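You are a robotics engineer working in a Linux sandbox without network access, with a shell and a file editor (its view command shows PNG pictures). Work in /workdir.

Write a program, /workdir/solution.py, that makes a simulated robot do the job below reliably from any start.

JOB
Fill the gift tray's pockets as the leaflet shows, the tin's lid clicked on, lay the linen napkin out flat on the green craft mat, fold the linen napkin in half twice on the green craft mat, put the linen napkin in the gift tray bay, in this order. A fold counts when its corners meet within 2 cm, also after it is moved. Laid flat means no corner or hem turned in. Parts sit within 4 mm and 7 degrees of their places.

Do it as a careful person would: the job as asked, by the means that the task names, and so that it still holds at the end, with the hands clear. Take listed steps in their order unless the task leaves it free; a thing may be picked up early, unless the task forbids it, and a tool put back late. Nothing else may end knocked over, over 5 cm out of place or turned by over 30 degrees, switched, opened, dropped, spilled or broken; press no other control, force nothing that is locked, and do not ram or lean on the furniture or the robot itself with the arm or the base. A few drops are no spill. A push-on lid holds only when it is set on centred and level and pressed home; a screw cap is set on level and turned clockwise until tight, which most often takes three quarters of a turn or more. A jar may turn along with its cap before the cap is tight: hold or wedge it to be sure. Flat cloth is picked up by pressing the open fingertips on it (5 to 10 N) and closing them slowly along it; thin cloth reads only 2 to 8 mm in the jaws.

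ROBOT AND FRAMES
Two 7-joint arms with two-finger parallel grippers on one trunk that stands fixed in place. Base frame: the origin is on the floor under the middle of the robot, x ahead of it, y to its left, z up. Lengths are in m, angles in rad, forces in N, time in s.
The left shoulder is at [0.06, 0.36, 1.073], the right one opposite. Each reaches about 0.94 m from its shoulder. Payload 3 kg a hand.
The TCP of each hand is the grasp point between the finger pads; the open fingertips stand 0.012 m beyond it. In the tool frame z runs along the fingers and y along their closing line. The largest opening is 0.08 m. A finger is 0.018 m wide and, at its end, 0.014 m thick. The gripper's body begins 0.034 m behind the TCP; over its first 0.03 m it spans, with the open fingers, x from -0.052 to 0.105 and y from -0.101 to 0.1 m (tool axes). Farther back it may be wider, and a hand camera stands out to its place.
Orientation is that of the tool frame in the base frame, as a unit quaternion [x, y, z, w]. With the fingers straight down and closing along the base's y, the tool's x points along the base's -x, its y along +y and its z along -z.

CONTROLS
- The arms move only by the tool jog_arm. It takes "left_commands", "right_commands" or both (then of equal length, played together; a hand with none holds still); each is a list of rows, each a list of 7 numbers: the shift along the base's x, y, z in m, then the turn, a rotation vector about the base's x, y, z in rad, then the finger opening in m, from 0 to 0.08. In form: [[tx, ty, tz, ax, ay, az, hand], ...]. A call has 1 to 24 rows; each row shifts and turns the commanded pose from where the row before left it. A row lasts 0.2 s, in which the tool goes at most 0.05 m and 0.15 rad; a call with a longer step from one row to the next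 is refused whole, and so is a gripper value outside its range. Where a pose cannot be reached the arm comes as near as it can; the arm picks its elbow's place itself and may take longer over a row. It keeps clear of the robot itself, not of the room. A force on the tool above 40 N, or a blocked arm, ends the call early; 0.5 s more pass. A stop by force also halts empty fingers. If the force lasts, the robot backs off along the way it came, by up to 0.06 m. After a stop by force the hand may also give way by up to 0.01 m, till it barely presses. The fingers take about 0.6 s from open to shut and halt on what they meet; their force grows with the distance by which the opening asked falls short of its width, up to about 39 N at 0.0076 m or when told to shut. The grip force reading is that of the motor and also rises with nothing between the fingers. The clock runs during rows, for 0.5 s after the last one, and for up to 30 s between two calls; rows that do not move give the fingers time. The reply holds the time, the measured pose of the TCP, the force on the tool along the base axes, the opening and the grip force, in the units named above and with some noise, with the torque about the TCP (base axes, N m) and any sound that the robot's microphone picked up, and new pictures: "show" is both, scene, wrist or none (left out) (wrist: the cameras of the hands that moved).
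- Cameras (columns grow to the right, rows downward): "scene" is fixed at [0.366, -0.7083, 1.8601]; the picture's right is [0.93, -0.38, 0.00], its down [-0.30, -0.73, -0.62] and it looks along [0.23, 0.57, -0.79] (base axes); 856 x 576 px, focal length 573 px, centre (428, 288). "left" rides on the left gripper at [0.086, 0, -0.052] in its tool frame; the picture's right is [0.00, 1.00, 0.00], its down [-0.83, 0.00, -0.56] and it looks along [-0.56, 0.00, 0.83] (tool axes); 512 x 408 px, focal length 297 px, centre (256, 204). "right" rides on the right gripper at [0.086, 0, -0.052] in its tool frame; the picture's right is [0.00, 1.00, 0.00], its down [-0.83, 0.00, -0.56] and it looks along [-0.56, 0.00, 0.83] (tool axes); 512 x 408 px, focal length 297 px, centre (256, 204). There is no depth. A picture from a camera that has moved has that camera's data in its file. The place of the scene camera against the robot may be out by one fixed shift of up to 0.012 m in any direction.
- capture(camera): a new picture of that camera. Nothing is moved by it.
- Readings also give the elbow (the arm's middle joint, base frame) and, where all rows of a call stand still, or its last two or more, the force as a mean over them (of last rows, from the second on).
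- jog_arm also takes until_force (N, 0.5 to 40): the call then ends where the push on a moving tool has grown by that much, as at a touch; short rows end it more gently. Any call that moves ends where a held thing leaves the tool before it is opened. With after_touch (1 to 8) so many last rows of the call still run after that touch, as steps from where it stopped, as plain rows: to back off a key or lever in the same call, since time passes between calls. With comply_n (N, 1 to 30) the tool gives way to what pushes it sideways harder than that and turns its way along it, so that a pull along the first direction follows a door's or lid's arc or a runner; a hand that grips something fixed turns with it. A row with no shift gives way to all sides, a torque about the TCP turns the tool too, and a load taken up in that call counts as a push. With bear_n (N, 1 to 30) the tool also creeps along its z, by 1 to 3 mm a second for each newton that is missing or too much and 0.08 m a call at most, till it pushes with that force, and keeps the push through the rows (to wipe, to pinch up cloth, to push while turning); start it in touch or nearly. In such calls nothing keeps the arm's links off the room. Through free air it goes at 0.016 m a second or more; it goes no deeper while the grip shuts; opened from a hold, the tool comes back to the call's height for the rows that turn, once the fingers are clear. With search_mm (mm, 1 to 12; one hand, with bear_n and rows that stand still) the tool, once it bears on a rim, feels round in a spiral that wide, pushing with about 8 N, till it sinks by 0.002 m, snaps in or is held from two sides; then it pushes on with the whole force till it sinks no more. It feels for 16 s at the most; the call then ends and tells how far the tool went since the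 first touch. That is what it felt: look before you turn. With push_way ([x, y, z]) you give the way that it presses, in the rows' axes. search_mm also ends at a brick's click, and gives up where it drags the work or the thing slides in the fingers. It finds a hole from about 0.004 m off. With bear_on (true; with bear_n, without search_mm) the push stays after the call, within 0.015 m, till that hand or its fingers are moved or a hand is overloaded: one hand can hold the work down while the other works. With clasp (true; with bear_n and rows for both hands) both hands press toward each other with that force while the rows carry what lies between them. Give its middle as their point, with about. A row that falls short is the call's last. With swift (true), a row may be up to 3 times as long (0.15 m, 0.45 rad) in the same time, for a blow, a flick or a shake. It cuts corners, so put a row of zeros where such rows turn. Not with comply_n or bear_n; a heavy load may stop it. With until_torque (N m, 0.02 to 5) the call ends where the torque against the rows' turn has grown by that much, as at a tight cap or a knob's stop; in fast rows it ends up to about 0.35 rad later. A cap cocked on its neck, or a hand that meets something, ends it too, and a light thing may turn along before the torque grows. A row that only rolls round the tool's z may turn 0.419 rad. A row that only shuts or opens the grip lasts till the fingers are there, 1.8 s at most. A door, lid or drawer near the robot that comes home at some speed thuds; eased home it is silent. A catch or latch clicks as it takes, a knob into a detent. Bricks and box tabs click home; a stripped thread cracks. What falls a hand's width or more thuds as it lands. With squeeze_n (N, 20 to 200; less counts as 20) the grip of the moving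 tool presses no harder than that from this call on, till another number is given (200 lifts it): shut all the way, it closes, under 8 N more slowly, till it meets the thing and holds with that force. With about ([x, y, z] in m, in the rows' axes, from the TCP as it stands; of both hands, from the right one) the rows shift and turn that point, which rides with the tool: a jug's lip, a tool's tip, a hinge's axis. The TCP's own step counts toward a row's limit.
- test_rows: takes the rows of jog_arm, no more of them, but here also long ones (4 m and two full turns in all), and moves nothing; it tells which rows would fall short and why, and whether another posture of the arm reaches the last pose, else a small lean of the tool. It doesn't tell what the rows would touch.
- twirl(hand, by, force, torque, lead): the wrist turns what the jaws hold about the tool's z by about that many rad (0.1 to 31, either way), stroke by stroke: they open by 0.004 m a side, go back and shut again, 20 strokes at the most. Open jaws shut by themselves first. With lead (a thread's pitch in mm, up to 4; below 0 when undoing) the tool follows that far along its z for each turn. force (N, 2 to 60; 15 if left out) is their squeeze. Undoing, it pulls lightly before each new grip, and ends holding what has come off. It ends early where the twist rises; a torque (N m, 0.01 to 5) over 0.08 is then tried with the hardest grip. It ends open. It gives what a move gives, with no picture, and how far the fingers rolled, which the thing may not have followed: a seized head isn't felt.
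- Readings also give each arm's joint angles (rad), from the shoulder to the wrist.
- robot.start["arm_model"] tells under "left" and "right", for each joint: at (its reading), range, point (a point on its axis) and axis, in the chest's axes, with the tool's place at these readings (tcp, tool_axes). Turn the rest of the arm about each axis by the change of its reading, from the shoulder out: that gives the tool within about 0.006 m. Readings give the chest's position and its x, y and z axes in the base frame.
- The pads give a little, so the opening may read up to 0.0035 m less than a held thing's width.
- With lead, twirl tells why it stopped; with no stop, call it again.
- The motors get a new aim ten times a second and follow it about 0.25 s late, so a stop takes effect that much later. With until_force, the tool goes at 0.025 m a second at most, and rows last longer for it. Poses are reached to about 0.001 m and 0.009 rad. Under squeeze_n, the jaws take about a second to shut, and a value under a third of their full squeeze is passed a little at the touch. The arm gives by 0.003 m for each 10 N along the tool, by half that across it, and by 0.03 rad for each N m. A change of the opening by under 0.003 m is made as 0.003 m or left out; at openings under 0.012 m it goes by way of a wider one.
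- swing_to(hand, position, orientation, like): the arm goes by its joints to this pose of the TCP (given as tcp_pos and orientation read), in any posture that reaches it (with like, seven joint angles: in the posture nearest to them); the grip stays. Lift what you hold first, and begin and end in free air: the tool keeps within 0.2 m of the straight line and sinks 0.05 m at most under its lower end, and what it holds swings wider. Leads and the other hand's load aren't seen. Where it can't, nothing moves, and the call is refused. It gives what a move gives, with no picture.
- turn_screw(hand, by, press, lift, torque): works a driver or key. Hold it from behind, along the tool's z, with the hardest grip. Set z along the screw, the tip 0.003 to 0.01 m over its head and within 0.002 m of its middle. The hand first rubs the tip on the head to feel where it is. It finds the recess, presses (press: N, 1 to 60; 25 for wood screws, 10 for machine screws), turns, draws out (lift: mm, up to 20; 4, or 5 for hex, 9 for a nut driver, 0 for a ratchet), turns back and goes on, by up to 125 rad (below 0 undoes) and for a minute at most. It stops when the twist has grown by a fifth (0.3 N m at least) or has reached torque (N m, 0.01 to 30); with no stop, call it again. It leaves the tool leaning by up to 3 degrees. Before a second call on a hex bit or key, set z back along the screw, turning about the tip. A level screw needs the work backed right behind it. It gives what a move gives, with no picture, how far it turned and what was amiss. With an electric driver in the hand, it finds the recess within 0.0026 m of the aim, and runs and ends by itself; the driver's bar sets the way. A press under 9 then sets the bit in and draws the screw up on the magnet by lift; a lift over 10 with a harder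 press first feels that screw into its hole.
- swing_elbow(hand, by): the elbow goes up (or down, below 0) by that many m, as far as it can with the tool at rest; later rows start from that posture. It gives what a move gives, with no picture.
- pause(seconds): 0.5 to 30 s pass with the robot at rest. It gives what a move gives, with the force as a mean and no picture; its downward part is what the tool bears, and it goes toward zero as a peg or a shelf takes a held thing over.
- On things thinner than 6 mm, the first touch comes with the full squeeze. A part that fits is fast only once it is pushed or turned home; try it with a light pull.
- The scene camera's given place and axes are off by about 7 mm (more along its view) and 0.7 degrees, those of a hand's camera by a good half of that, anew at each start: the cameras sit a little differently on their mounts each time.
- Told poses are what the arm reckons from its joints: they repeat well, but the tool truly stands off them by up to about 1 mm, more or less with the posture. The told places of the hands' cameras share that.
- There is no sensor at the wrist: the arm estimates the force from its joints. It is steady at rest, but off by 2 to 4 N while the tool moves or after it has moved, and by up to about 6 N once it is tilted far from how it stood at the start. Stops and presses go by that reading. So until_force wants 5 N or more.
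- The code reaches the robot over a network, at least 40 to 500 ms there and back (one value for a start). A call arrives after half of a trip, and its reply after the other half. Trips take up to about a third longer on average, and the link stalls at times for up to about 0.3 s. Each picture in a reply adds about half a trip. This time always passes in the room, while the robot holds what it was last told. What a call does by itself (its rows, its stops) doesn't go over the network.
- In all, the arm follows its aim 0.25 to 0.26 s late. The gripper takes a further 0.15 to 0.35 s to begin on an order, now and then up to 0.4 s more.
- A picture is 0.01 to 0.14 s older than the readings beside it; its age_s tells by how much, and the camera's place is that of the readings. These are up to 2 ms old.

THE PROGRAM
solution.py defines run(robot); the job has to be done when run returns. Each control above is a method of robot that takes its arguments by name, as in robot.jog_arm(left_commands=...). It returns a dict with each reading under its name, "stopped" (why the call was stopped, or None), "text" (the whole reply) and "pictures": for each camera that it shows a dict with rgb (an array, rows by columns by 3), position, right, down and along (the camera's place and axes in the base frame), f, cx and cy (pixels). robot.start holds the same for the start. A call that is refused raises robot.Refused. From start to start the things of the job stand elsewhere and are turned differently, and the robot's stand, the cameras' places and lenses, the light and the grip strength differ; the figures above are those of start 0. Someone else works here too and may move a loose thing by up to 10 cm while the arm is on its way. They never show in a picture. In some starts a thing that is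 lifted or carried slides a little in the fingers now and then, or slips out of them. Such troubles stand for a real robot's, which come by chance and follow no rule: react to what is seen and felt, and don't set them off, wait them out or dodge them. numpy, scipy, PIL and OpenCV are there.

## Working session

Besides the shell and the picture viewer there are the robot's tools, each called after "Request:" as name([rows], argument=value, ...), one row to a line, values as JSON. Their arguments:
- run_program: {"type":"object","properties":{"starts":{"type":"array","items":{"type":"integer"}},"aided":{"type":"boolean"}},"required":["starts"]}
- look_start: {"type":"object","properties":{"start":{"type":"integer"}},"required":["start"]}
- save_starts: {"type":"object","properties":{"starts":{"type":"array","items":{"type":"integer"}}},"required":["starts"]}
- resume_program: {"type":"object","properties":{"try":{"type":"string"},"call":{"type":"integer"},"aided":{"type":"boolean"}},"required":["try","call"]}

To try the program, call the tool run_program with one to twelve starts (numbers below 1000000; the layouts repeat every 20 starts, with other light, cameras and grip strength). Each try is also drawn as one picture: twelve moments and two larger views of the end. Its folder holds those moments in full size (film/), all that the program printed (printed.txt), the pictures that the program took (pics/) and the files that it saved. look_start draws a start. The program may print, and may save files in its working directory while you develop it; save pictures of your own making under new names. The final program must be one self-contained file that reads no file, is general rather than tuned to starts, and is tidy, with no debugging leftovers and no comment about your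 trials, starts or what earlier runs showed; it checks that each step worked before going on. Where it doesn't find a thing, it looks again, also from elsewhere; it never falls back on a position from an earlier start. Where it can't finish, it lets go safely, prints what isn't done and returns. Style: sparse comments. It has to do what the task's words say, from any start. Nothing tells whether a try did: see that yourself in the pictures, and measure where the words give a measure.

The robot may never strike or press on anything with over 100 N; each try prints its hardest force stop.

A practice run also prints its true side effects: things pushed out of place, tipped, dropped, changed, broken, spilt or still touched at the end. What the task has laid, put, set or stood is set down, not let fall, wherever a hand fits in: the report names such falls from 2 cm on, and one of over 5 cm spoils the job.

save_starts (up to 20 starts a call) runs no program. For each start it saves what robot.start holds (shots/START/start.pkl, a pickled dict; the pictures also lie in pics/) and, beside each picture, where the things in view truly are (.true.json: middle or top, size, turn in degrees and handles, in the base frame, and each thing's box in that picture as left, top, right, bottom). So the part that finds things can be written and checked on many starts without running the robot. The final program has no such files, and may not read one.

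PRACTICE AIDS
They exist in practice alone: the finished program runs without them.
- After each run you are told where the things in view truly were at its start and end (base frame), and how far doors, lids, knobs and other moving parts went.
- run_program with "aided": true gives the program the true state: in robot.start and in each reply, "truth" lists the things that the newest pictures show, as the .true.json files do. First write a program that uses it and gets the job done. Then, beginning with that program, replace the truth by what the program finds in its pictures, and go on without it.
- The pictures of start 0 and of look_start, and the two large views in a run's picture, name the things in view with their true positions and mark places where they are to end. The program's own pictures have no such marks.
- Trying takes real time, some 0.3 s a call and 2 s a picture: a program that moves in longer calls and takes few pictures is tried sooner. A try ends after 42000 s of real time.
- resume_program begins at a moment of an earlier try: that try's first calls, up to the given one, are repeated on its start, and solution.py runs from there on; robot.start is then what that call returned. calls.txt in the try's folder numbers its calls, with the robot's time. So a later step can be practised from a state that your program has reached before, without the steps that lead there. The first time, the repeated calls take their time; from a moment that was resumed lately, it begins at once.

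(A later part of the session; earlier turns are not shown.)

```bash
cd /workdir && cat src/cloth.py
```

```text
# ---------------------------------------------------------------- handling the napkin

TOUCH = MAT + TIPS
OTHER = {"left": "right", "right": "left"}
FLANK = {"left": 1, "right": -1}
FACING = {"left": np.radians(-90), "right": np.radians(107)}
SWEEP = {"left": np.radians([-125, -58]), "right": np.radians([85, 133])}
HIGHEST = {"left": 1.5, "right": 1.44}
LOWEST = {"left": 1.0, "right": 1.04}
RAISED = np.radians(34)


def aslant(way, pitch):
    """Fingers toward this bearing and this far above level, the camera on top."""
    return upright(way + np.pi, -SQUARE - pitch)


def stance(hand, xy, yaw, floor=MAT, lean=0.0):
    """The pose that presses both fingertips down at xy, or None where it is out of reach."""
    for lean in sorted(np.radians(np.arange(-31, 23)), key=lambda a: abs(a - lean)):
        ahead = TIPS * np.sin(lean) - 0.007 * np.clip(lean / 0.1, -1, 1)
        pos = at(xy - ahead * heading(yaw), floor - 0.0007 + TIPS * np.cos(lean) + 0.007 * abs(np.sin(lean)))
        if 0.26 < stretch(hand, pos, upright(yaw, lean)) < 0.694:
            return pos, upright(yaw, lean), lean
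    return None


class Pinch:
    """Where and how a hand pinches; slide is the way it goes while it shuts."""

    def __init__(self, hand, xy, yaw, opening, slide=(0, 0), floor=MAT, lean=0.0):
        self.hand, self.xy, self.yaw, self.opening = hand, np.asarray(xy, float), yaw, opening
        self.slide = np.asarray(slide, float)
        self.pose = stance(hand, self.xy, yaw, floor, lean)


def side_pinch(hand, xy, inward, bite, floor=MAT, lean=0.0):
    """Closes evenly along a side with the camera outside, a little askew where the arm reaches no other way."""
    yaw = easy_yaw(hand, xy, bearing(inward), 2 * np.pi)
    pinches = [Pinch(hand, xy, yaw + FLANK[hand] * skew, bite, floor=floor, lean=lean) for skew in np.arange(0, 0.5, 0.06)]
    return next((p for p in pinches if p.pose), pinches[0])


class Hold:
    """Cloth held by one hand or taut between both; its angle is the bearing from the right side to the left one."""

    def __init__(self, rig, width=None, lean=0.0, angle=None):
        span = (rig.pos("left") - rig.pos("right"))[:2]
        hands = HANDS if angle is None else HANDS[:1]
        self.angle, self.width = (bearing(span), width or norm(span)) if angle is None else (angle, 0.0)
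        self.lean = lean
        self.yaws = {h: rig.yaw(h) - self.angle for h in hands}

    def places(self, xy, angle, width=None):
        half = (width or self.width) / 2 * heading(angle)
        return {h: xy + FLANK[h] * half for h in self.yaws}

    def station(self, xy, heights, angle, width=None):
        station = {}
        for (hand, place), z in zip(self.places(xy, angle, width).items(), np.broadcast_to(heights, 2)):
            station[hand] = at(place, z), reaching(hand, at(place, z), upright(angle + self.yaws[hand], self.lean))
        return station

    def within_reach(self, xy, z, angle):
        for _ in range(40):
            place = self.places(xy, angle).get("right")
            if place is None or in_reach("right", at(place, z)):
                break
            xy = xy - 0.005 * heading(radial("right", place) * (z > 0.9))
        return xy


class Napkin:
    """The work on the napkin."""

    def __init__(self, rig, tray, brown):
        self.rig, self.tray, self.brown = rig, tray, brown
        self.mat, self.place, self.spot = None, None, None

    # ------------------------------------------------------------ looking

    def view_from(self, xy, height):
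        rig, xy, lean = self.rig, np.asarray(xy, float), np.radians(-20)
        yaw = float(np.clip(radial("left", xy), -0.3, 0.3))
        pos = viewpoint(at(xy - heading(yaw) * height * 0.15, MAT + height), yaw, lean)
        while stretch("left", pos, upright(yaw, lean)) > 0.68:
            pos, lean = pos - at(heading(radial("left", pos)) * 0.015, 0), lean + 0.03
        rig.travel(*rig.route("left", pos, yaw, lean, OPEN))
        rig.untwist("left")
        return rig.look("left")

    def find_mat(self):
        """Finds the mat, the napkin's place at the corner that both arms reach, and the spot where the napkin is hung."""
        views, guess = [], self.tray.world([0.12, 0.48])
        for _ in range(4):
            views.append(self.view_from(guess - [0.02, 0], 0.58))
            for mat in map(green_area, (views[-1:], views)):
                if mat is not None and mat.half.min() > 0.255:
                    self.mat, self.place = mat, Frame(mat.world(0.012 - mat.half), mat.yaw, (0, 0))
                    self.spot = np.array([0.48, np.clip(mat.centre[1] - 0.2, 0.12, 0.17)])
                    while norm(self.place.world([0, SIDE]) - SHOULDER["left"][:2]) < 0.29 or self.place.centre[0] < 0.33:
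                        self.place.centre = self.place.world([0.005, 0])
                    for _ in range(4):
                        if norm(self.place.world([SIDE / 2, 0.012]) - SHOULDER["right"][:2]) > 0.818:
                            self.place.centre = self.place.world([-0.004, -0.004])
                    log("mat", mat.centre, mat.yaw, mat.half, "origin", self.place.centre)  #DBG
                    return
            guess = np.array([0.6, 0.4]) if mat is None else mat.centre
        raise Trouble("the mat was not found")

    def outline(self, view, z):
        mask = napkin_pixels(view, self.mat, self.brown)
        shape = None if mask is None else Outline(view, mask, z)
        if shape is not None:  #DBG
            log("outline", round(shape.area / SIDE ** 2, 3), shape.centre)  #DBG
        return shape

    def survey(self, xy, height=0.44, z=MAT + 0.002):
        for guess, above in ((xy, height), (self.mat.centre, 0.56), (self.tray.world([0.2, 0.06]), 0.5), (self.tray.centre, 0.5)):
            shape = self.outline(self.view_from(guess, above), z)
            if shape is not None and (shape.seen.mean() < 0.98 or norm(shape.centre - guess) > 0.12):
                shape = self.outline(self.view_from(shape.centre, height + 0.03), z)
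            if shape is not None and shape.area > 0.004:
                return shape
        raise Trouble("the napkin was not found")

    def sight(self, hand, turn, z, top, depth):
        """What the hand's camera, at this height, sees of the hanging cloth from top down."""
        rot = aslant(FACING[hand] + 0.4 * turn, RAISED)
        pos = at(self.spot - 0.27 * heading(FACING[hand] + turn), z) - rot.apply(CAMERA_AT)
        self.move({hand: (at(pos, max(pos[2], LOWEST[hand])), rot, OPEN)}, {"rows": 1})
        return Screen(self.rig.look(hand), at(self.spot, top), depth)

    # ------------------------------------------------------------ moves

    def move(self, *stations, **options):
        stopped = self.rig.travel(*stations, **options)
        if stopped:
            raise Trouble(f"a move ended early: {stopped}")

    def lifted(self, hand, by, shift=(0, 0)):
        """The pose of a hand that rises from where it aims."""
        pos, rot = self.rig.aim[hand]
        return pos + at(shift, by), reaching(hand, pos + at(shift, by), rot)

    def park(self):
        """Takes the right hand out of the way, past the left one if need be."""
        rig = self.rig
        for _ in range(3):
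            pos = rig.pos("right")
            if not rig.travel({"right": (at(pos - [0, 0.03, 0], max(pos[2], 0.88)),)}, *rig.route("right", at([0.40, self.tray.centre[1] - 0.32], 1.02), 0.3, 0.0)):
                break
            rig.travel(*rig.route("left", at([0.5, rig.pos("left")[1] + 0.1], max(rig.pos("left")[2], 1.1)), 0.3))
            rig.untwist("left")
        rig.untwist("right")

    def hover(self, pinches, above=0.05):
        if any(p.pose is None for p in pinches):
            raise Trouble("the napkin is out of reach")
        wide = 0.04 * (len(pinches) > 1)
        for p in sorted(pinches, key=lambda p: p.hand):
            self.move(*self.rig.route(p.hand, p.pose[0] + [0, FLANK[p.hand] * wide, above + wide / 2], p.yaw, p.pose[2], p.opening))
        self.move(*({p.hand: (p.pose[0] + UP * z, p.pose[1]) for p in pinches} | {"pace": 0.03} for z in (0.04, 0.018)))
        self.rig.settle(*(p.hand for p in pinches))

    def pinch(self, *pinches, above=0.05, step=0.0065, lift=True):
        """Sets the fingertips down and closes them along the cloth, without a rest in between."""
        rig, rows = self.rig, {}
        self.hover(pinches, above)
        steps = int(max(p.opening for p in pinches) / step)
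        for p in pinches:
            down = np.r_[p.pose[0] - rig.pos(p.hand), (p.pose[1] * rig.rot(p.hand).inv()).as_rotvec()]
            openings = [*np.linspace(p.opening, 0.013, steps)[1:], 0.0, 0.0, 0.0]
            rows[p.hand] = [[*(down * t), p.opening] for t in (0.4, 0.3, 0.2, 0.1)] + [
                [*(p.slide / len(openings)), 0, 0, 0, 0.02 * (-1) ** i, o] for i, o in enumerate(openings)]
            rig.grip[p.hand] = 0.0
        rig.play(rows, squeeze_n=200)
        for p in pinches: rig.look(p.hand)  #DBG
        if not lift: return  #DBG
        rig.travel({p.hand: (rig.pos(p.hand) + UP * 0.025,) for p in pinches} | {"pace": 0.013})
        self.check(*(p.hand for p in pinches))

    def holds(self, hand):
        return self.rig.grip[hand] < 0.01 and self.rig.width(hand) >= 0.0011

    def check(self, *hands):
        for hand in hands:
            if not self.holds(hand):
                raise Trouble(f"the {hand} hand holds no cloth")

    def drop(self, *hands):
        self.rig.travel({h: (None, None, 0.04) for h in hands}, {h: self.lifted(h, 0.08) for h in hands})

    def abandon(self):
        """Sets down on the mat whatever the hands still hold, and takes them clear."""
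        rig = self.rig
        holders = sorted(filter(self.holds, HANDS), key=lambda h: rig.pos(h)[2])
        if max(rig.pos(h)[2] for h in holders or HANDS) < TOUCH + 0.05:
            holders = []
        for hand in HANDS:
            if hand not in holders[-1:]:
                pos = rig.pos(hand)
                aside = at(pos[:2] + [0, FLANK[hand] * 0.12 * (pos[2] > 0.95)], max(pos[2], 0.95))
                rig.travel({hand: (None, None, 0.05)}, {hand: (aside, reaching(hand, aside, rig.rot(hand)))})
        if "right" not in holders[-1:]:
            self.park()
        if "left" not in holders[-1:]:
            rig.travel(*rig.route("left", at(self.place.world([0.2, 0.42]), 1.15), 0.0))
        for hand in holders[-1:]:
            xy = self.place.world([0.1, 0.08] if hand == "right" else [0.2, 0.2])
            for place, z in ((rig.pos(hand), 1.25), (xy + [0.06, 0], 1.2), (xy, TOUCH + 0.03)):
                rig.travel(*rig.route(hand, at(place, z), radial(hand, place)), pace=0.035)
            self.drop(hand)
            self.park()

    def glide(self, hold, xy, z, angle):
        """Carries the hold gently, rising first."""
        now = np.array([self.rig.pos(h) for h in hold.yaws])
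        span = now[0] - now[-1]
        start = np.r_[now.mean(0)[:2], hold.angle, norm(span[:2]), now[0, 2], now[-1, 2]]
        way = np.r_[xy, angle, hold.width, z, z] - start
        n = 4 + int(max(norm(way[:2]) + abs(way[2]) * hold.width / 2, abs(way[2]) * 0.35, abs(way[4])) / 0.03)
        stations = []
        for t in np.arange(1, n + 1) / n:
            s = start + way * np.repeat([0.5 - 0.5 * np.cos(np.pi * t), np.sin(SQUARE * t)], (4, 2))
            stations.append(hold.station(s[:2], s[4:], s[2], s[3]))
        self.move(*stations, {"rows": 3})
        self.rig.settle(*hold.yaws)
        hold.angle = angle
        self.check(*hold.yaws)

    def draw(self, hold, origin, way, angle, path, pace=0.035):
        """Lifts the cloth clear, then draws it along a path of distances from the origin and heights."""
        places = self.mat.local([origin + way * d for d, _ in path])
        places[:, 0] = np.minimum(places[:, 0], self.mat.half[0] - 0.06)
        path = [(hold.within_reach(xy, TOUCH + z, angle), TOUCH + z, angle) for xy, (_, z) in zip(self.mat.world(places), path)]
        self.glide(hold, *path[0])
        self.rig.look("left")  #DBG
        self.move(*(hold.station(*p) for p in path[1:]), pace=pace)
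        self.check(*hold.yaws)

    def shove(self, xy, yaw, path, floor):
        """The left fingertips press on the cloth and take it along a path of places and turns."""
        yaw = easy_yaw("left", xy, yaw, turn=path[-1][1])
        path = [(xy, 0.0)] + path
        presses = [Pinch("left", place, yaw + turn, OPEN, floor=floor) for place, turn in path]
        if any(p.pose is None for p in presses):
            raise Trouble("the napkin is out of reach")
        self.hover(presses[:1])
        stations = [{"left": b.pose[:2], "rows": int(max(norm(b.xy - a.xy) / 0.018, abs(b.yaw - a.yaw) / 0.12)) + 1} for a, b in zip(presses, presses[1:])]
        self.rig.travel({"left": presses[0].pose[:2], "pace": 0.005}, *stations, {"left": (presses[-1].pose[0] + UP * 0.06,), "pace": 0.025})

    # ------------------------------------------------------------ opening it out in the air

    def grab(self, shape, heaped):
        """The left hand takes the napkin, a heap by its top and anything else by a pinch, and hangs it up."""
        rig, core = self.rig, shape.core(0.04)
        beyond = np.abs(norm(core - SHOULDER["left"][:2], axis=1) - 0.59) - 0.23
        xy = core[np.argmin(norm(core - (shape.centre if heaped else [0.45, 0.6]), axis=1) + 10 * np.maximum(beyond, 0))]
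        floor = MAT + 0.003 * self.tray.holds(xy) + 0.001 * np.clip(SIDE ** 2 / shape.area - 1, 0, 4)
        pinch = Pinch("left", xy, radial("left", xy), 0.06, floor=floor)
        if heaped and pinch.pose:
            self.move(*rig.route("left", pinch.pose[0] + UP * 0.1, pinch.yaw, pinch.pose[2], 0.04))
            for height in (0.04, 0.02):
                if not self.holds("left"):
                    self.move({"left": (None, None, 0.04)}, {"left": (pinch.pose[0] + UP * height,), "pace": 0.015}, {"left": (None, None, 0.0)}, squeeze_n=200)
        if not self.holds("left"):
            self.pinch(pinch, above=0.08)
        self.move(*rig.route("left", at(xy + 0.1 * (self.spot - xy), 1.0), pinch.yaw), pace=0.035)
        self.move(*rig.route("left", at(xy + 0.6 * (self.spot - xy), 1.25), 0.3), pace=0.035)
        self.move(*rig.route("left", at(self.spot, HIGHEST["left"]), SQUARE, np.radians(-60)), pace=0.035)

    def take(self, hand, point, way, opening):
        """Closes the raised fingers on a point of the hanging cloth; backs off again if they stay empty."""
        way = np.clip(FACING[hand] + wrap(way - FACING[hand], np.pi), *SWEEP[hand])
        back = -at(heading(way), 0.25)
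        self.move({hand: (point + 0.08 * back, aslant(way, RAISED), opening)}, {hand: (point + 0.04 * back,), "pace": 0.025},
                  {hand: (point,), "pace": 0.014})
        self.rig.look(hand)  #DBG
        self.move({hand: (None, None, 0.0)}, squeeze_n=200)
        self.rig.look(hand); dbg_take(self.rig, hand, way)  #DBG
        if not self.holds(hand):
            self.move({hand: (None, None, opening)}, {hand: (point + 0.12 * back * [1, 1, 0],)})
        return self.holds(hand)

    def level(self, middle, apart, rots):
        """Swings both hands about each other till they are level, never farther apart than the cloth allows."""
        rig = self.rig
        start, span = (rig.pos("left") + rig.pos("right")) / 2, rig.pos("left") - rig.pos("right")
        swing = Rot.align_vectors([[0, 1, 0]], [span])[0].as_rotvec()
        turns = {h: (rots[h] * rig.rot(h).inv()).as_rotvec() for h in HANDS}
        stations = []
        for t in np.arange(1, 9) / 8:
            half = Rot.from_rotvec(swing * t).apply(span) * (1 + t * (apart / norm(span) - 1)) / 2
            stations.append({h: (start + t * (middle - start) + FLANK[h] * half, Rot.from_rotvec(turns[h] * t) * rig.rot(h)) for h in HANDS})
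        self.move(*stations, pace=0.03)

    def hand_over(self, hand):
        """The hand takes the lowest tip of what the other one holds, which then lets go."""
        rig, holder = self.rig, OTHER[hand]
        top = at(self.spot, HIGHEST[holder])
        tag("tip " + hand)  #DBG
        if rig.rot(hand).apply(UP)[2] < -0.85:
            self.move(*rig.route(hand, at(self.spot + [0, FLANK[hand] * 0.36], 1.12), FACING[hand] + FLANK[hand] * (np.pi - 0.2), -0.35, OPEN))
        for attempt in range(4):
            self.move({holder: (top, aslant(FACING[holder] - attempt % 2 * (0.4 if hand == "right" else 0.28), np.radians(-30)))}, pace=0.025)
            self.check(holder)
            for drop in (0.36, 0.22):
                screens = [self.sight(hand, 0, top[2] - drop, top[2] - 0.04, 0.48)]
                if low := screens[0].lowest():
                    screens += [self.sight(hand, aside, min(low[0][2], 1.32), low[0][2] + 0.14, 0.2) for aside in (-0.42, 0.42)]
                    break
            found = hanging_tip(screens)
            dbg_tip(rig, holder, found)  #DBG
            if found is None or norm(found[0][:2] - self.spot) > 0.16 or not 0.11 < top[2] - found[0][2] < 0.485:
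                raise Trouble("no tip of the napkin hangs free")
            if self.take(hand, found[0] + UP * (V["depth"] + 0.005 * (hand == "right") + 0.009 * attempt), found[1], V["open"]):
                break
        self.check(hand)
        self.level(at(self.spot, 1.33), np.clip(norm(rig.pos("left") - rig.pos("right")), 0.12, 0.22), {h: aslant(FACING[h], np.radians(-50)) for h in HANDS})
        self.check(hand)
        self.move({holder: (None, None, 0.05)}, {holder: (at(self.spot + [0, FLANK[holder] * 0.24], 1.3),)})

    def second_corner(self):
        """The right hand takes the higher of the two corners that hang beside the left hand's. Tells the yaw that untwists the hem."""
        rig, top = self.rig, at(self.spot, 1.41)
        tag("B")  #DBG
        self.move(*rig.route("left", top, 1.5, 0.0), pace=0.025)
        yaws, misses = list(np.radians([-65, -130, -195, 5, 70])), 0
        for _ in range(8):
            if not yaws or misses > 1:
                break
            yaw = yaws.pop(0)
            self.move(*rig.route("left", top, yaw, 0.0), {"rows": 8})
            self.check("left")
            found = outer_corner([self.sight("right", turn, top[2] - drop, top[2] - 0.19, 0.18) for turn, drop in ((0, 0.22), (-0.42, 0.32), (0.42, 0.32))])
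            dbg_corner(rig, yaw, found)  #DBG
            if found is None or not 0.23 < top[2] - found[0][2] < 0.303:
                continue
            tip, hem, side = found
            inward = bearing(top - tip)
            way = bearing(hem) + np.clip(wrap(inward - bearing(hem)), -0.6, 0.6)
            turn = wrap(FACING["right"] - side * 0.3 - way)
            way = np.clip(FACING["right"] + wrap(way - FACING["right"]), *SWEEP["right"])
            if abs(wrap(way - bearing(hem))) > 0.9 or abs(wrap(way - inward)) > 1.15:
                yaws.insert(0, np.clip(wrap(yaw + turn + 1.2) - 1.2, -3.9, 1.5))
            elif self.take("right", tip + (V["depthB"] + 0.006 * misses) * unit(hem + unit(top - tip)), way, V["open2"]):
                wound = wrap(side * (yaw - inward) - 2.6) + 2.6
                log("WOUND", side, np.degrees(wound))  #DBG
                return SQUARE + 2 * np.pi * round((yaw - side * wound - inward) / (2 * np.pi))
            else:
                yaws.insert(0, yaw)
                misses += 1
        return None

    def unfurl(self):
        """Ends with the napkin hanging open from two neighbouring corners."""
        rig = self.rig
        for _ in range(V["swaps"]):
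            self.hand_over("right")
            self.hand_over("left")
            yaw = self.second_corner() if rig.width("left") < 0.0045 else None
            if yaw is not None:
                break
            self.move(*rig.route("left", at(self.spot, 1.41), 1.5, 0.0))
        else:
            raise Trouble("no second corner came free")
        tag("lay")  #DBG
        yaw = float(np.clip(yaw, radial("left", self.place.world([0, SIDE])) - 3.45, 1.5))
        log("untwist", np.degrees(yaw)); print("u%d" % np.degrees(yaw), end=" ")  #DBG
        self.move(*rig.route("left", rig.pos("left") - UP * 0.02, yaw, 0.0))
        yaws, lean = {"left": yaw, "right": radial("right", self.place.centre) - 1.96}, np.radians(-15)
        self.level(at(self.spot + [0, 0.03], 1.2), 0.29, {h: upright(yaws[h], lean) for h in HANDS})
        self.check(*HANDS)
        hold = Hold(rig, SIDE - 1.5 * V["depth"] - 0.004, lean)
        hold.yaws = {h: yaws[h] - SQUARE for h in HANDS}
        return hold

    def lay(self, hold):
        """Draws the napkin out on the mat toward the robot."""
        self.draw(hold, self.place.world([0.026, SIDE / 2]), -heading(self.mat.yaw), self.mat.yaw + SQUARE - 0.04,
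                  [(-0.41, 0.365), (-0.345, 0.29), (-0.16, 0.135), (-0.035, 0.045), (0, 0.026)])
        self.rig.look("left"); self.rig.look("right")  #DBG
        self.drop(*HANDS)
        self.park()

    def is_flat(self, shape, slack=1.0):
        quad = shape.quadrangle()
        sides = norm(quad - np.roll(quad, 1, 0), axis=1)
        skew = norm(quad[1] - quad[3]) - norm(quad[0] - quad[2])
        dent, blunt = shape.flaws(quad)
        log("flat?", sides, "skew %.4f dent %.4f blunt %.4f area %.3f" % (skew, dent, blunt, shape.area / SIDE ** 2), self.place.local(quad).ravel())  #DBG
        return (sides.min() > SIDE - 0.016 and dent < 0.009 and blunt < 0.012 and abs(skew) < 0.01 * slack and self.mat.holds(quad, -0.003).all()
                and side_pinch("right", quad[:2].mean(0) + [0, 0.018], quad[3] - quad[0], 0.06).pose is not None)

    def smooth(self, shape):
        """Both hands press on opposite corners and draw them apart to where they belong."""
        tag("S")  #DBG
        ends = dict(zip(("right", "left"), shape.quadrangle()[[0, 2]]))
        line, diagonal = unit(ends["left"] - ends["right"]), heading(self.mat.yaw + np.pi / 4)
        presses, goals = [], {}
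        for hand, corner in ends.items():
            inset = next((d for d in np.arange(0.036, 0.1, 0.004) if shape.covers(corner - FLANK[hand] * line * d) > 0.02), 0.1)
            presses.append(Pinch(hand, corner - FLANK[hand] * line * inset, bearing(line), 0.012))
            goal = self.place.world([0.002, 0.002]) + diagonal * (inset if hand == "right" else V["diag"] - inset)
            goals[hand] = stance(hand, goal, bearing(diagonal), lean=presses[-1].pose[2] if presses[-1].pose else 0.0)
        if None in goals.values():
            raise Trouble("the napkin is out of reach")
        self.hover(presses, 0.04)
        self.move({p.hand: p.pose[:2] for p in presses} | {"pace": 0.005}, {h: goal[:2] for h, goal in goals.items()} | {"pace": 0.008, "rows": 5},
                  {h: (goal[0] + UP * 0.06,) for h, goal in goals.items()} | {"pace": 0.02})
        self.park()

    def flatten(self, shape, heaped):
        for _ in range(V["rounds"]):
            if time.time() - _T0 > V["wall"]: break  #DBG
            try:
                tag("grab")  #DBG
                self.grab(shape, heaped)
                self.lay(self.unfurl())
                heaped = False
                for attempt in range(4):
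                    tag("o")  #DBG
                    shape = self.survey(self.place.world([0.17, 0.19]))
                    status()  #DBG
                    if shape.area < 0.75 * SIDE ** 2 or shape.quadrangle() is None:
                        break
                    if self.is_flat(shape, 1 + 0.3 * attempt):
                        return shape
                    if attempt < 3:
                        self.smooth(shape)
            except Trouble as trouble:
                log("TROUBLE", trouble); print("!" + TAG[0], str(trouble)[-18:] if "early" not in str(trouble) else str(trouble)[20:70], end="; ")  #DBG
                self.abandon()
                tag("o")  #DBG
                shape = self.survey(self.place.world([0.17, 0.19]))
                heaped = not heaped and shape.area < 0.3 * SIDE ** 2
        raise Trouble("the napkin could not be laid flat")

    # ------------------------------------------------------------ folding

    def drape(self, hold, crease, way, angle, bite, thick):
        """Lays the doubled cloth down behind its crease and lets the crease tip over."""
        rig, hang = self.rig, (SIDE - bite) / 2
        self.draw(hold, crease - way * bite / 2, way, angle,
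                  [(-hang - 0.05, hang + 0.03), (-hang - 0.005, hang - 0.02), (-0.075, 0.075), (-0.025, 0.03), (0, thick + 0.004)], 0.03)
        rig.look("left")  #DBG
        rig.travel({h: (rig.aim[h][0] + at(way * 0.012, 0.002), None, 0.03) for h in hold.yaws} | {"rows": 4})
        rig.travel({h: self.lifted(h, 0.012, way * 0.04) for h in hold.yaws} | {"pace": 0.015},
                   {h: self.lifted(h, 0.1, way * 0.04) for h in hold.yaws})

    def first_fold(self, shape):
        """Both hands lift the napkin by the middles of its side hems."""
        tag("F1")  #DBG
        quad = shape.quadrangle()
        ends = {"right": quad[:2].mean(0), "left": quad[2:].mean(0)}
        line = unit(ends["left"] - ends["right"])
        self.pinch(*(side_pinch(h, ends[h] - FLANK[h] * line * V["in1"], -FLANK[h] * line, V["b1"]) for h in HANDS[::-1]), above=0.04)
        crease = self.place.world([max(0.04, 0.42 - self.place.centre[0]), 0.18])
        self.drape(Hold(self.rig), crease, -heading(self.mat.yaw), self.mat.yaw + SQUARE, V["b1"], 0.003)
        self.park()
        tag("o1")  #DBG
        return self.survey(crease + [0.085, 0], 0.38, MAT + 0.003)

    def turn_strip(self, shape):
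        """Turns the strip on the mat till it points at the robot, its crease to the right."""
        tag("R")  #DBG
        quad = shape.quadrangle()
        angle = bearing(quad[2:].mean(0) - quad[:2].mean(0)) - SQUARE
        turn, end = wrap(self.mat.yaw + SQUARE - angle), np.array([0.17, 0.135])
        while end[1] > 0.088 and norm(self.place.world(end - [0, 0.068]) - SHOULDER["right"][:2]) > 0.77:
            end[1] -= 0.005
        self.shove(quad.mean(0), angle, [(self.place.world([0.185, 0.19]), 0.3 * turn), (self.place.world([0.185, 0.17]), 0.7 * turn),
                                         (self.place.world(end), turn)], MAT)
        tag("o1b")  #DBG
        return self.survey(self.place.world(end), 0.38, MAT + 0.003)

    def strip_pinches(self, shape):
        quad, bite = shape.quadrangle(), V["b2"]
        line, middle = across(unit(quad[1:3].mean(0) - quad[[0, 3]].mean(0))), quad.mean(0)
        half = line @ (quad[2:].mean(0) - middle) - V["in2"]
        lean = float(np.arcsin(max(0.264 - 2 * half, 0) / 0.38))
        return [side_pinch(h, middle + FLANK[h] * half * line, -FLANK[h] * line, bite, MAT + 0.0037 - V["press"], lean) for h in HANDS[::-1]], lean

    def second_fold(self, shape):
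        """Both hands, leaning apart, lift the strip by the middles of its long sides."""
        tag("F2")  #DBG
        bite, way = V["b2"], -heading(self.mat.yaw)
        pinches, lean = self.strip_pinches(shape)
        self.pinch(*pinches, above=0.04, step=V["step"])
        crease = self.place.world([max(0.06, 0.42 - self.place.centre[0]), max(self.place.local(shape.centre)[1], 0.1)])
        self.drape(Hold(self.rig, lean=lean), crease, way, self.mat.yaw + SQUARE, bite, 0.006)
        self.park()
        tag("o2")  #DBG
        return self.survey(crease - way * 0.085, 0.28, MAT + 0.005)

    def line_up(self, shape, way):
        """Slides the packet to where it can be drawn along this way into the bay."""
        tag("U")  #DBG
        quad, goal = shape.quadrangle(), self.tray.world(BAY) - way * (0.335 if V["t"] != "edge" else 0.26)
        ahead = quad[1:3].mean(0) - quad[[0, 3]].mean(0)
        turn, lead = wrap(self.tray.yaw - bearing(ahead)), 0.025 * (V["t"] != "edge")
        self.shove(quad.mean(0) + lead * unit(ahead), bearing(ahead), [(quad.mean(0) + t * (goal - quad.mean(0)) + lead * heading(self.tray.yaw), t * turn) for t in (0.4, 0.7, 1)], MAT + 0.002)
        tag("o2b")  #DBG
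        return self.survey(goal, 0.28, MAT + 0.005)

    def stow(self, shape, way):
        """Takes the packet by its closed corner and draws it over the rim into the bay."""
        tag("T")  #DBG
        rig, quad, inner = self.rig, shape.quadrangle(), V["inner"]
        front = quad[0] if V["t"] != "edge" else quad[:2].mean(0)
        if V["t"] == "pleat":
            xy = front - way * 0.045
            pinch, held = Pinch("left", xy, easy_yaw("left", xy, bearing(way)), 0.04, floor=MAT + 0.002), 0.045
        else:
            opening = inner + 0.012
            xy = front + way * (opening / 2 - inner)
            pinch, held = Pinch("left", xy, bearing(way) + SQUARE, opening, -way * (opening - 0.008) / 2, MAT + 0.002), inner - 0.01
        self.pinch(pinch, above=0.06)
        log("T width", rig.width("left"))  #DBG
        start, end = rig.pos("left")[:2], self.tray.world(BAY) + way * (norm(front - quad.mean(0)) - held + V["over"])
        rot = upright(pinch.yaw)
        self.move({"left": (at(start + way * 0.02, V["lift"]), rot)}, {"left": (at((start + end) / 2, V["lift"]),)}, pace=0.015)
        rig.look("left")  #DBG
        self.move({"left": (at(end - way * 0.04, V["lift"]),)}, {"left": (at(end, RIM + TIPS + 0.004),)}, pace=0.015)
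        rig.look("left")  #DBG
        rig.travel({"left": (None, None, 0.04), "rows": 4})
        rig.travel({"left": (at(end + way * 0.015, 0.8),), "pace": 0.01}, {"left": (at(end + way * 0.015, 0.88),)})
        tag("o3")  #DBG
        return self.survey(self.tray.world(BAY), 0.3, MAT + 0.008)
```

```bash
cd /workdir && cat src/see_cloth.py src/see_air.py src/dbg.py src/xlib3.py src/x23.py src/x24.py
```

```text
# ---------------------------------------------------------------- seeing the mat and the napkin

MAT = 0.742
SIDE = 0.335


def redness(rgb):
    light = np.log(cv2.GaussianBlur(rgb.astype(np.float32), (0, 0), 0.8) + 4)
    return light[..., 0] - light[..., 1]


def grown(mask, by):
    return cv2.dilate(mask.astype(np.uint8), cv2.getStructuringElement(cv2.MORPH_ELLIPSE, (2 * by + 1,) * 2)) > 0


def biggest(mask, weight=None):
    labels, count = ndimage.label(mask)
    if not count:
        return mask
    return labels == 1 + np.argmax(ndimage.sum(mask if weight is None else weight, labels, range(1, count + 1)))


class Frame:
    """A level rectangle: local x points away from the robot, local y to its left."""

    def __init__(self, centre, yaw, half):
        self.centre, self.yaw, self.half = np.asarray(centre, float), yaw, np.asarray(half, float)
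        self.axes = np.array([heading(yaw), across(heading(yaw))])

    def local(self, xy):
        return (np.asarray(xy, float)[..., :2] - self.centre) @ self.axes.T

    def world(self, xy):
        return self.centre + np.asarray(xy, float) @ self.axes

    def holds(self, xy, margin=0.0):
        return np.all(np.abs(self.local(xy)) <= self.half - margin, axis=-1)


def enclosing(points):
    """The smallest Frame round the points."""
    yaw = wrap(np.radians(cv2.minAreaRect(np.float32(points) * 1000)[2]), np.pi / 2)
    turned = Frame((0, 0), yaw, (0, 0))
    low, high = turned.local(points).min(0), turned.local(points).max(0)
    return Frame(turned.world((low + high) / 2), yaw, (high - low) / 2)


def green_area(views):
    chart = Chart((0.7, 0.3), np.array([0.55, 0.75]), 0.003)
    green = sum(chart.draw(v, np.float32((redness(v.rgb) < -0.17) & (v.rgb[..., 1] > 0.97 * v.rgb[..., 2])), MAT) for v in views)
    green = biggest(ndimage.binary_opening(green > 0.5, iterations=2))
    return enclosing(chart.xy[green]) if green.sum() > 1000 else None


def napkin_pixels(view, mat, brown):
    red = redness(view.rgb)
    sure = ndimage.binary_opening(red > brown + 0.18, iterations=1)
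    if sure.sum() < 150:
        return None
    level = np.median(red[biggest(sure)])
    sure = ndimage.binary_opening(red > level - 0.17, iterations=1)
    grid = np.stack(np.meshgrid(np.arange(view.size[0]), np.arange(view.size[1])), -1)
    over_mat = mat.holds(view.on_plane(grid, MAT), 0.012)
    mask = sure | (over_mat & (red > level - 0.55)) | (grown(sure, 2) & (red > level - 0.28))
    return ndimage.binary_fill_holes(biggest(mask, sure))


class Outline:
    """The napkin's outline on a level plane, in steps of 2 mm."""
    STEP = 0.002

    def __init__(self, view, mask, z):
        contour = max(cv2.findContours(cv2.resize(mask.astype(np.uint8), None, fx=2, fy=2, interpolation=cv2.INTER_NEAREST),
                                       cv2.RETR_EXTERNAL, cv2.CHAIN_APPROX_NONE)[0], key=len)[:, 0]
        cut = grown(view.clear < 1, 2)[contour[:, 1] // 2, contour[:, 0] // 2]
        pixels = ndimage.gaussian_filter1d((contour - 0.5) / 2, 2.0, axis=0, mode="wrap")
        points = view.on_plane(pixels, z)[:, :2]
        away = norm(points - view.pos[:2], axis=1)
        points = view.pos[:2] + (points - view.pos[:2]) * np.minimum(1, 0.9 / away)[:, None]
        path = np.r_[0, np.cumsum(norm(np.diff(points, axis=0), axis=1))]
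        marks = np.arange(0, path[-1], self.STEP)
        self.points = np.stack([np.interp(marks, path, points[:, i]) for i in (0, 1)], 1)
        self.seen = np.interp(marks, path, 1.0 * (cut | (away > 0.9))) < 0.01
        moments = cv2.moments(np.float32(self.points * 1000))
        self.area = moments["m00"] / 1e6
        self.centre = np.array([moments["m10"], moments["m01"]]) / max(moments["m00"], 1) / 1000

    def covers(self, xy):
        """Distance inside the outline."""
        return cv2.pointPolygonTest(np.float32(self.points * 1000), tuple(float(c) * 1000 for c in xy[:2]), True) / 1000

    def core(self, depth):
        """The places that lie this far inside the outline, or as far as any does."""
        places = Chart(self.centre, 0.2, 0.008).xy.reshape(-1, 2)
        depths = np.array([self.covers(xy) for xy in places])
        return places[depths >= min(depth, depths.max())]

    def flaws(self, quad):
        """How far the outline strays from the quadrangle's sides, and how far it stays from its corners."""
        dents = [cv2.pointPolygonTest(np.float32(quad * 1000), tuple(map(float, p * 1000)), True) for p in self.points]
        return np.abs(dents).max() / 1000, norm(self.points - quad[:, None], axis=2).min(1).max()

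    def quadrangle(self):
        """The four corners of a roughly rectangular outline: near right, far right, far left, near left."""
        box = enclosing(self.points)
        local, lines = box.local(self.points), []
        for axis, side in ((1, -1), (0, 1), (1, 1), (0, -1)):
            points = self.points[(np.abs(local[:, 1 - axis]) < 0.85 * box.half[1 - axis]) & (side * local[:, axis] > box.half[axis] - 0.035)]
            if len(points) < 20:
                return None
            vx, vy, x, y = cv2.fitLine(np.float32(points * 1000), cv2.DIST_L1, 0, 0.01, 0.001).ravel()
            lines.append(np.cross([x / 1000, y / 1000, 1], [vx, vy, 0]))
        crossings = np.cross(np.roll(lines, 1, 0), lines)
        return crossings[:, :2] / crossings[:, 2:]


# ---------------------------------------------------------------- seeing the napkin hang

PINK = np.array([1.0, -1.5, 0.5])


class Screen:
    """A view redrawn on an upright plane that faces the camera; columns run to the right, rows downward."""
    STEP = 0.001

    def __init__(self, view, top, depth):
        self.view, self.top = view, np.asarray(top, float)
        self.way = bearing(self.top - view.pos)
        self.axes = np.array([at(-across(heading(self.way)), 0), -UP])
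        self.half = int(0.15 / self.STEP)
        cells = np.stack(np.meshgrid(np.arange(2 * self.half + 1), np.arange(depth / self.STEP)), -1)
        pixels = view.project(self.world(cells))
        self.light, self.clear = view.sample(view.light, pixels), view.sample(view.clear, pixels) > 0.99
        red = cv2.GaussianBlur(np.float32(self.light @ PINK), (0, 0), 1.2) - np.quantile(view.light[:200] @ PINK, 0.35)
        sure = biggest(ndimage.binary_opening(self.clear & (red > 0.33), iterations=2))
        faint = ndimage.binary_opening(red > 0.08) & ~grown(sure, 4)
        self.cloth = biggest(self.clear & grown(sure, 60) & ((red > 0.16) | faint | ((red > 0.08) & (red > 0.45 * ndimage.maximum_filter(red, 5)))), sure)

    def world(self, cells):
        return self.top + (np.asarray(cells, float) - [self.half, 0]) * self.STEP @ self.axes

    def cell(self, point):
        ray, normal = point - self.view.pos, at(heading(self.way), 0)
        point = self.view.pos + ray * ((self.top - self.view.pos) @ normal) / (ray @ normal)
        return self.axes @ (point - self.top) / self.STEP + [self.half, 0]

    def lowest(self):
        """The lowest point of the cloth and the cloth's width 2.5 cm above it, or None."""
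        rows, columns = np.nonzero(self.cloth)
        if len(rows) < 400:
            return None
        tip = np.array([columns[rows >= rows.max() - 1].mean(), rows.max()])
        return self.world(tip), self.STEP * np.sum((rows == rows.max() - 25) & (np.abs(columns - tip[0]) < 50))

    def hems(self):
        """The lower edges of the hanging layers, as cells from left to right: they are lit above and shaded or empty below."""
        body = ndimage.binary_fill_holes(ndimage.binary_closing(np.pad(self.cloth, 4, "edge"), iterations=3)[4:-4, 4:-4])
        inside = ndimage.distance_transform_edt(body)
        down, right = np.where(inside > 2.5, np.gradient(cv2.GaussianBlur(self.light[..., 0], (0, 0), 1.1)),
                               np.gradient(cv2.GaussianBlur(np.float32(body), (0, 0), 1.3) / 2))
        edge = (-down > 0.022) & (-down > 0.75 * np.abs(right)) & (down == ndimage.minimum_filter1d(down, 5, 0)) & ~grown(~self.clear, 3)
        labels, count = ndimage.label(grown(edge, 2))
        hems = []
        for label in range(1, count + 1):
            rows, columns = np.nonzero(edge & (labels == label))
            if np.ptp(columns) >= 9 and -down[rows, columns].min() > 0.045:
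                hems.append(np.array([[c, rows[columns == c].min()] for c in np.unique(columns)], float))
        return hems, inside * self.STEP

    def flaps(self):
        """Corners at which a lower edge begins, the likeliest first: place, direction of the edge, depth in the outline."""
        hems, inside = self.hems()
        found = []
        for hem in hems:
            top = int(np.argmin(ndimage.gaussian_filter1d(hem[:, 1], 2, mode="nearest")))
            runs = [hem, hem[::-1]]
            if min(hem[0, 1], hem[-1, 1]) > hem[top, 1] + 4 and 9 < top < len(hem) - 10:
                runs = [hem[top:], hem[top::-1]]
            for run in runs:
                near = run[norm(run - run[0], axis=1) < 26]
                way = unit([1, np.polyfit(*near[len(near) // 6:].T, 1)[0]]) * np.sign(run[-1, 0] - run[0, 0]) if len(near) > 6 else -UP[1:]
                if way[1] > -0.2:
                    tip = run[0] - way
                    found.append((self.world(tip), way @ self.axes, inside[int(run[0, 1]), int(run[0, 0])]))
        return sorted(found, key=lambda f: -f[0][2] - min(f[2], 0.008))


def crossing(screens, points):
    """The point nearest to the rays through points on the screens, and the worst miss."""
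    rays = [(s.view.pos, np.eye(3) - np.outer(*[unit(p - s.view.pos)] * 2)) for s, p in zip(screens, points)]
    point = np.linalg.solve(sum(m for _, m in rays), sum(m @ eye for eye, m in rays))
    return point, max(norm(m @ (point - eye)) for eye, m in rays)


def hanging_tip(screens):
    """The lowest tip of the cloth and the bearing along which it lies, or None."""
    found = [(s, *low) for s in screens if (low := s.lowest())]
    if len(found) < 2:
        return None
    tip, _ = crossing([f[0] for f in found], [f[1] for f in found])
    tip[2] = min(s.view.pos[2] + (p - s.view.pos)[2] * norm((tip - s.view.pos)[:2]) / norm((p - s.view.pos)[:2]) for s, p, _ in found)
    ways, widths = np.array([(bearing(tip - s.view.pos), width) for s, _, width in found]).T
    log("widths", widths * 1000)  #DBG
    planes = np.radians(np.arange(0, 180, 5))
    shown = np.hypot(np.abs(np.sin(ways - planes[:, None])), 0.2)
    size = np.clip(shown @ widths / np.sum(shown ** 2, 1), 0.042, 0.062)
    return tip, planes[np.argmin(norm(shown * size[:, None] - widths, axis=1))]


def outer_corner(screens):
    """The corner of the outermost flap, the way its lower hem runs and the side on which that lies, or None."""
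    best, found = -np.inf, None
    for picks in itertools.product(*[s.flaps()[:3] + [None] for s in screens]):
        used = [(s, *pick) for s, pick in zip(screens, picks) if pick]
        sides = {np.sign(hem @ s.axes[0]) for s, _, hem, _ in used}
        if len(used) < 2 or len(sides) > 1 or max(u[3] for u in used) < 0.004:
            continue
        tip, miss = crossing([u[0] for u in used], [u[1] for u in used])
        score = tip[2] + 0.012 * len(used) - 3 * miss
        if miss < 0.001 * len(used) and norm((tip - screens[0].top)[:2]) < 0.13 and score > best:
            normals = np.array([unit(np.cross(p - s.view.pos, hem)) for s, p, hem, _ in used])
            hems = np.array([at(heading(a) * np.cos(d), -np.sin(d)) for a in np.radians(np.arange(0, 360, 4)) for d in np.radians(np.arange(-8, 41, 2))])
            hems = hems[np.all([hems @ s.axes[0] * (hem @ s.axes[0]) > 0 for s, _, hem, _ in used], 0)]
            best, found = score, (tip, hems[np.argmin(norm(hems @ normals.T, axis=1))], sides.pop())
            log("corner", len(used), round(miss * 1000, 1), tip, np.degrees(bearing(found[1])).round(), found[2], [u[3] for u in used])  #DBG
    return found


# ---------------------------------------------------------------- development only
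import time, json, traceback
np.set_printoptions(precision=4, suppress=True, linewidth=200)
_T0 = time.time()
_LOG = open('log.txt', 'w')
_PICS = open('pics.jsonl', 'w')
TRUTH = {}
TAG = ['']
def log(*a):
    print(*a, file=_LOG); _LOG.flush()
def tag(s):
    TAG[0] = s; log('##', s)
def _truth(reply):
    for t in reply.get('truth', []) or []:
        TRUTH[t['name']] = t
def dbg_init(rig):
    _truth(rig.robot.start); rig.ncall = 0
    if 'left_tcp_pos' not in rig.state:
        rig.call('pause', seconds=0.5)
    for h in HANDS:
        rig.grip[h] = 0.0 if rig.state[h + '_finger_force'] > 3 else min(OPEN, rig.width(h))
def dbg_call(rig, control, arguments, reply):
    rig.ncall += 1
    _truth(reply)
    for c, p in (reply.get('pictures') or {}).items():
        n = [t for t in reply.get('truth', []) or [] if t['name'] == 'linen napkin']
        print(json.dumps(dict(call=rig.ncall, cam=c, tag=TAG[0], truth=reply.get('truth'), mount=list(rig.mount.get(c, np.zeros(6))),
              state={k: v for k, v in rig.state.items() if k.startswith(c + '_')})), file=_PICS); _PICS.flush()
        log(f"{rig.ncall} pic {c}", *([n[0]["own_corners"], n[0]["lies_open"], n[0]["top_z"]] if n and TAG[0] not in NAMES and TAG[0] != "prep" else []))
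    if 't' in reply:
        hs = [h for h in HANDS if h + '_commands' in arguments or arguments.get('hand') == h] or HANDS
        opts = {k: v for k, v in arguments.items() if not k.endswith('_commands')}
        extra = [l for l in reply['text'].splitlines() if not l.startswith(('t:', 'left_', 'right_', 'chest', 'left joints allow', 'right joints allow'))]
        log(f"{rig.ncall} t{reply['t']:.1f} w{time.time() - _T0:.0f} {control[:3]}", opts or '',
            *[f"{h[0].upper()} {reply[h + '_tcp_pos']} F{reply[h + '_contact_force']} g{reply[h + '_grip_width']} {reply[h + '_finger_force']}N q{[round(x, 2) for x in reply[h + '_joint angles']]}" for h in hs], *extra)
def own(rig=None):
    return np.array(TRUTH['linen napkin']['own_corners'])
KEYS={0: [0.5045, 0.2239, 1.0019, 0.4455, -0.7401, 1.0078], 1: [0.4825, 0.0552, 1.001, 0.4407, -0.2865, 1.0281], 2: [0.5672, 0.1374, 1.0884, 0.4096, -0.3438, 1.0205], 3: [0.5424, 0.433, 1.0233, 0.4055, -0.0625, 1.0859], 4: [0.6522, 0.1412, 1.0043, 0.4503, -0.3028, 1.0163], 5: [0.5143, 0.1981, 1.0829, 0.4838, -0.2006, 1.0265], 6: [0.608, 0.1616, 1.0622, 0.5004, -0.2942, 0.9942], 7: [0.4968, 0.1637, 1.0355, 0.5921, -0.22, 1.0062], 8: [0.6512, 0.2378, 1.0629, 0.5819, -0.2793, 0.9965], 9: [0.6437, 0.1803, 1.0487, 0.4988, -0.2137, 0.9944], 10: [0.4718, 0.2329, 0.9857, 0.5518, -0.1617, 1.0091], 11: [0.4782, 0.2186, 1.0223, 0.5694, -0.2033, 0.9887], 12: [0.5613, 0.2581, 1.0586, 0.5896, -0.2763, 1.0504], 13: [0.5546, 0.3562, 0.9852, 0.6297, -0.1465, 0.9944], 14: [0.568, 0.2035, 1.0897, 0.6045, -0.2814, 0.995], 15: [0.6053, 0.1941, 1.0828, 0.4809, -0.2229, 1.0728], 16: [0.6344, 0.2862, 1.0479, 0.4961, -0.2771, 1.0092], 17: [0.5786, 0.2273, 1.0855, 0.5713, -0.245, 1.069], 18: [0.602, 0.3055, 1.054, 0.5494, -0.2562, 1.0914], 19: [0.4819, 0.0565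, 1.0174, 0.5727, -0.3296, 1.0744]}
def which(robot):
    v = np.array(robot.start['left_tcp_pos'] + robot.start['right_tcp_pos'])
    return min(KEYS, key=lambda k: np.abs(v - KEYS[k]).sum())
NAMES=dict(tin='candle tin',cup='votive cup',lid='tin lid',candle='votive candle',matchbox='matchbox',vial='sealed scent vial')
def dbg_part(what, part, pose):
    t = TRUTH.get(NAMES[part.name])
    if t is None or pose is None: return log(what, part.name, pose, t and t['centre'])
    c = placed(pose, [[0, 0, part.height / 2]])[0]
    log(what, part.name, 'err', ((c - t['centre']) * 1000).round(1), 'true', t['centre'], t['foot_top_z'], 'tilt', t['tilt'], '' if part.round else round(float(np.degrees(wrap(pose[5] - np.radians(t['yaw']), np.pi))), 1))
import os
V = dict(depth=0.016, depthB=0.017, open=0.075, open2=0.03, swaps=3, rounds=3, b1=0.06, b2=0.06, in1=0.016, in2=0.016, inner=0.035, diag=0.47, t='corner', lift=0.795, over=0.0, wall=2100, fill=False, press=0.0027, step=0.0065)
RUN = int(os.path.basename(os.getcwd())[:3]) if os.path.basename(os.getcwd())[:3].isdigit() else 0
ORDER = [3, 13, 0, 10, 8, 5, 1, 9, 14, 4, 11, 6]
def aided(f):
    return lambda *a: f(*a) if 'linen napkin' in TRUTH else None
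@aided
def status():
    print('=%.2f' % TRUTH['linen napkin']['lies_open'], end=' ')
@aided
def dbg_gaps(n=6):
    c = own(); d = sorted((1000 * norm(c[i] - c[j]), i, j) for i in range(4) for j in range(i))[:n]
    log('GAPS', TAG[0], (c - c.mean(0)).ravel() * 1000, TRUTH['linen napkin']['top_z'])
    print(TAG[0], [int(x[0]) for x in d[-2:]], 'h%d' % (1000 * (TRUTH['linen napkin']['top_z'] - MAT)), end=' ')
@aided
def dbg_tip(rig, holder, found):
    c = own(); log('TIP', holder, 'hang', np.sort(rig.pos(holder)[2] - c[:, 2]) * 1000, found and ((found[0] - c[np.argmin(c[:, 2])]) * 1000).round(), found and np.degrees(found[1]))
@aided
def dbg_take(rig, hand, way):
    d = 1000 * norm(own() - rig.pos(hand), axis=1).min(); log('TAKE', hand, np.degrees(way).round(), rig.width(hand), d)
    print('%s%d/%d' % (hand[0] if TAG[0] != 'B' else 'B', 1e4 * rig.width(hand), d), end=' ')
@aided
def dbg_corner(rig, yaw, found):
    c = own(); c = c[np.argsort(-c[:, 2])]; p = rig.pos('left')
    log('CORNER yaw', np.degrees(yaw).round(), 'B', ((c[1] - p) * 1000).round(), 'D', ((c[2] - p) * 1000).round(), found and ('err', ((found[0] - c[1]) * 1000).round().tolist(), round(np.degrees(bearing(found[1]))), int(found[2])))
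    print('.' if found else '?', end='')
def setup(robot, M):
    rig = Rig(robot); M = np.array(M)
    nap = Napkin(rig, Frame(M + [-0.12, -0.48], 0, (0.113, 0.152)), 0.37); nap.mat = Frame(M, 0, (0.265, 0.29))
    nap.place = Frame([max(M[0] - 0.253, 0.335), M[1] - 0.278], 0, (0, 0)); nap.spot = np.array([0.48, np.clip(M[1] - 0.2, 0.12, 0.17)])
    return rig, nap
def guarded(f):
    def run(robot):
        try: f(robot)
        except Trouble as e: log('TROUBLE', e); print('END', TAG[0], str(e)[:80])
        except Exception: log(traceback.format_exc()); print(traceback.format_exc()[-400:])
    return run
def begin(robot, fill=False):
    rig = Rig(robot); packer = Packer(rig); tag('prep'); packer.prepare()
    if fill: packer.fill(); print('filled', end=' ')
    nap = Napkin(rig, packer.tray, packer.brown); tag('mat'); nap.park(); nap.find_mat()
    return rig, nap
def worst(n):
    c = own(); return sorted(norm(c[i] - c[j]) for i in range(4) for j in range(i))[n - 1]
def logquad(shape):
    q = shape.quadrangle()
    if q is None: raise Trouble('out of shape')
    log('QUAD', TAG[0], norm(q - np.roll(q, 1, 0), axis=1), 'flaws', np.array(shape.flaws(q)), 'area %.3f' % (shape.area / SIDE ** 2), q.mean(0))
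    return shape
def transfer(nap, shape):
    way = -unit(nap.tray.axes.sum(0)) if V['t'] != 'edge' else -nap.tray.axes[1]
    shape = nap.line_up(shape, way); dbg_gaps(); logquad(shape)
    shape = nap.stow(shape, way); dbg_gaps(); logquad(shape); log('bay', nap.tray.world(BAY))
    return shape
def folds(nap, shape):
    shape = nap.first_fold(shape); dbg_gaps(2); logquad(shape)
    shape = nap.turn_strip(shape); dbg_gaps(2); logquad(shape)
    shape = nap.second_fold(shape); dbg_gaps(); logquad(shape)
    return transfer(nap, shape)
def closeups(nap, shape):
    rig = nap.rig; tag('V'); q = shape.quadrangle()
    try:
        for way, z, lean in ((-0.75 * np.pi, 0.05, 0.3), (-0.75 * np.pi, 0.12, -0.2)):
            yaw = easy_yaw('left', q[2], way, 2 * np.pi); p = at(q[2] + heading(way) * 0.03, MAT + z)
            nap.move(*rig.route('left', p + UP * 0.06 * (z < 0.1), yaw, lean, OPEN), {'left': (p,)}); rig.look('left')
    except Trouble as e: log('no closeup', e)
VAR = {k: dict(t=['corner', 'pleat', 'corner', 'edge'][i % 4], inner=[0.03, 0.04][(i // 2) % 2], b2=[0.05, 0.07, 0.06][i % 3], fill=i % 2 == 0) for i, k in enumerate(ORDER)}
@guarded
def run(robot):
    V.update(VAR[which(robot)]); log(V); rig, nap = begin(robot, V['fill'])
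    tag('o'); shape = nap.flatten(nap.survey(nap.tray.world([0.21, 0.065])), True); print('@%d' % rig.ncall, V['t'], end=' ')
    folds(nap, shape)
TRIALS = [(0.08, 0.005, 0.0065), (0.08, 0.0027, 0.0065), (0.08, 0.008, 0.0065), (0.08, 0.005, 0.0033), (0.06, 0.008, 0.0065), (0.08, 0.005, 0.013)]
def ends(bottom):
    c = own(); top = [i for i in range(4) if i not in bottom]
    return np.array([c[sorted(l, key=lambda i: c[i, 0])] for l in (top, bottom)])[..., :2] * 1000
def trial(nap, shape, bottom):
    rig = nap.rig; tag('X'); a = ends(bottom)
    pinches, lean = nap.strip_pinches(shape)
    nap.pinch(*pinches, above=0.04, step=V['step'], lift=False); b = ends(bottom); w = [rig.width(h) for h in HANDS]
    d = ((b - a)[..., 0] * [1, -1]).round().astype(int)
    log('TRIAL', V['b2'], V['press'], V['step'], 'before', (a[0] - a[1]).round().tolist(), 'len', (a[:, 1, 0] - a[:, 0, 0]).round(), 'moved', d.tolist(), 'side', (b - a)[..., 1].round().tolist(), w)
    print('%d/%d/%d:' % (V['b2'] * 1e3, V['press'] * 1e3, V['step'] * 1e3), *d.ravel(), 'w%d' % (w[0] * 1e4), end='; ')
    rows = [[0, 0, 0, 0, 0, 0.02 * (-1) ** i, o] for i, o in enumerate([*np.linspace(0.014, 0.08, 9), 0.08, 0.08, 0.08])]
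    rig.play({h: rows for h in HANDS}); rig.grip.update({h: OPEN for h in HANDS})
    rig.travel({h: (rig.aim[h][0] + [0, FLANK[h] * y, z],) for h, y, z in zip(HANDS, (0, 0), (0.04, 0.04))})
    rig.travel({'right': (rig.aim['right'][0] + [0, -0.16, 0.1],)})
    return nap.survey(shape.centre, 0.38, MAT + 0.003)
@guarded
def run(robot):
    k = which(robot); i = ORDER.index(k); V.update(wall=1900, inner=[0.03, 0.04][i % 2]); rig, nap = begin(robot)
    tag('o'); shape = nap.flatten(nap.survey(nap.tray.world([0.21, 0.065])), True); print('@%d' % rig.ncall, end=' ')
    bottom = list(np.argsort(own()[:, 0])[:2])
    shape = nap.first_fold(shape); dbg_gaps(2); logquad(shape)
    shape = nap.turn_strip(shape); dbg_gaps(2); logquad(shape)
    for j in range(3):
        V['b2'], V['press'], V['step'] = TRIALS[(i + 2 * j + (i // 6) * (j > 0)) % 6]
        shape = logquad(trial(nap, shape, bottom))
    V['b2'], V['press'], V['step'] = TRIALS[[0, 2, 3][i % 3]]; a = ends(bottom); log('before', (a[0] - a[1]).round().tolist(), 'len', (a[:, 1, 0] - a[:, 0, 0]).round())
    print('pre', (a[0] - a[1])[:, 0].round().astype(int), end=' ')
    shape = nap.second_fold(shape); dbg_gaps(); logquad(shape)
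    closeups(nap, shape); transfer(nap, shape)
```

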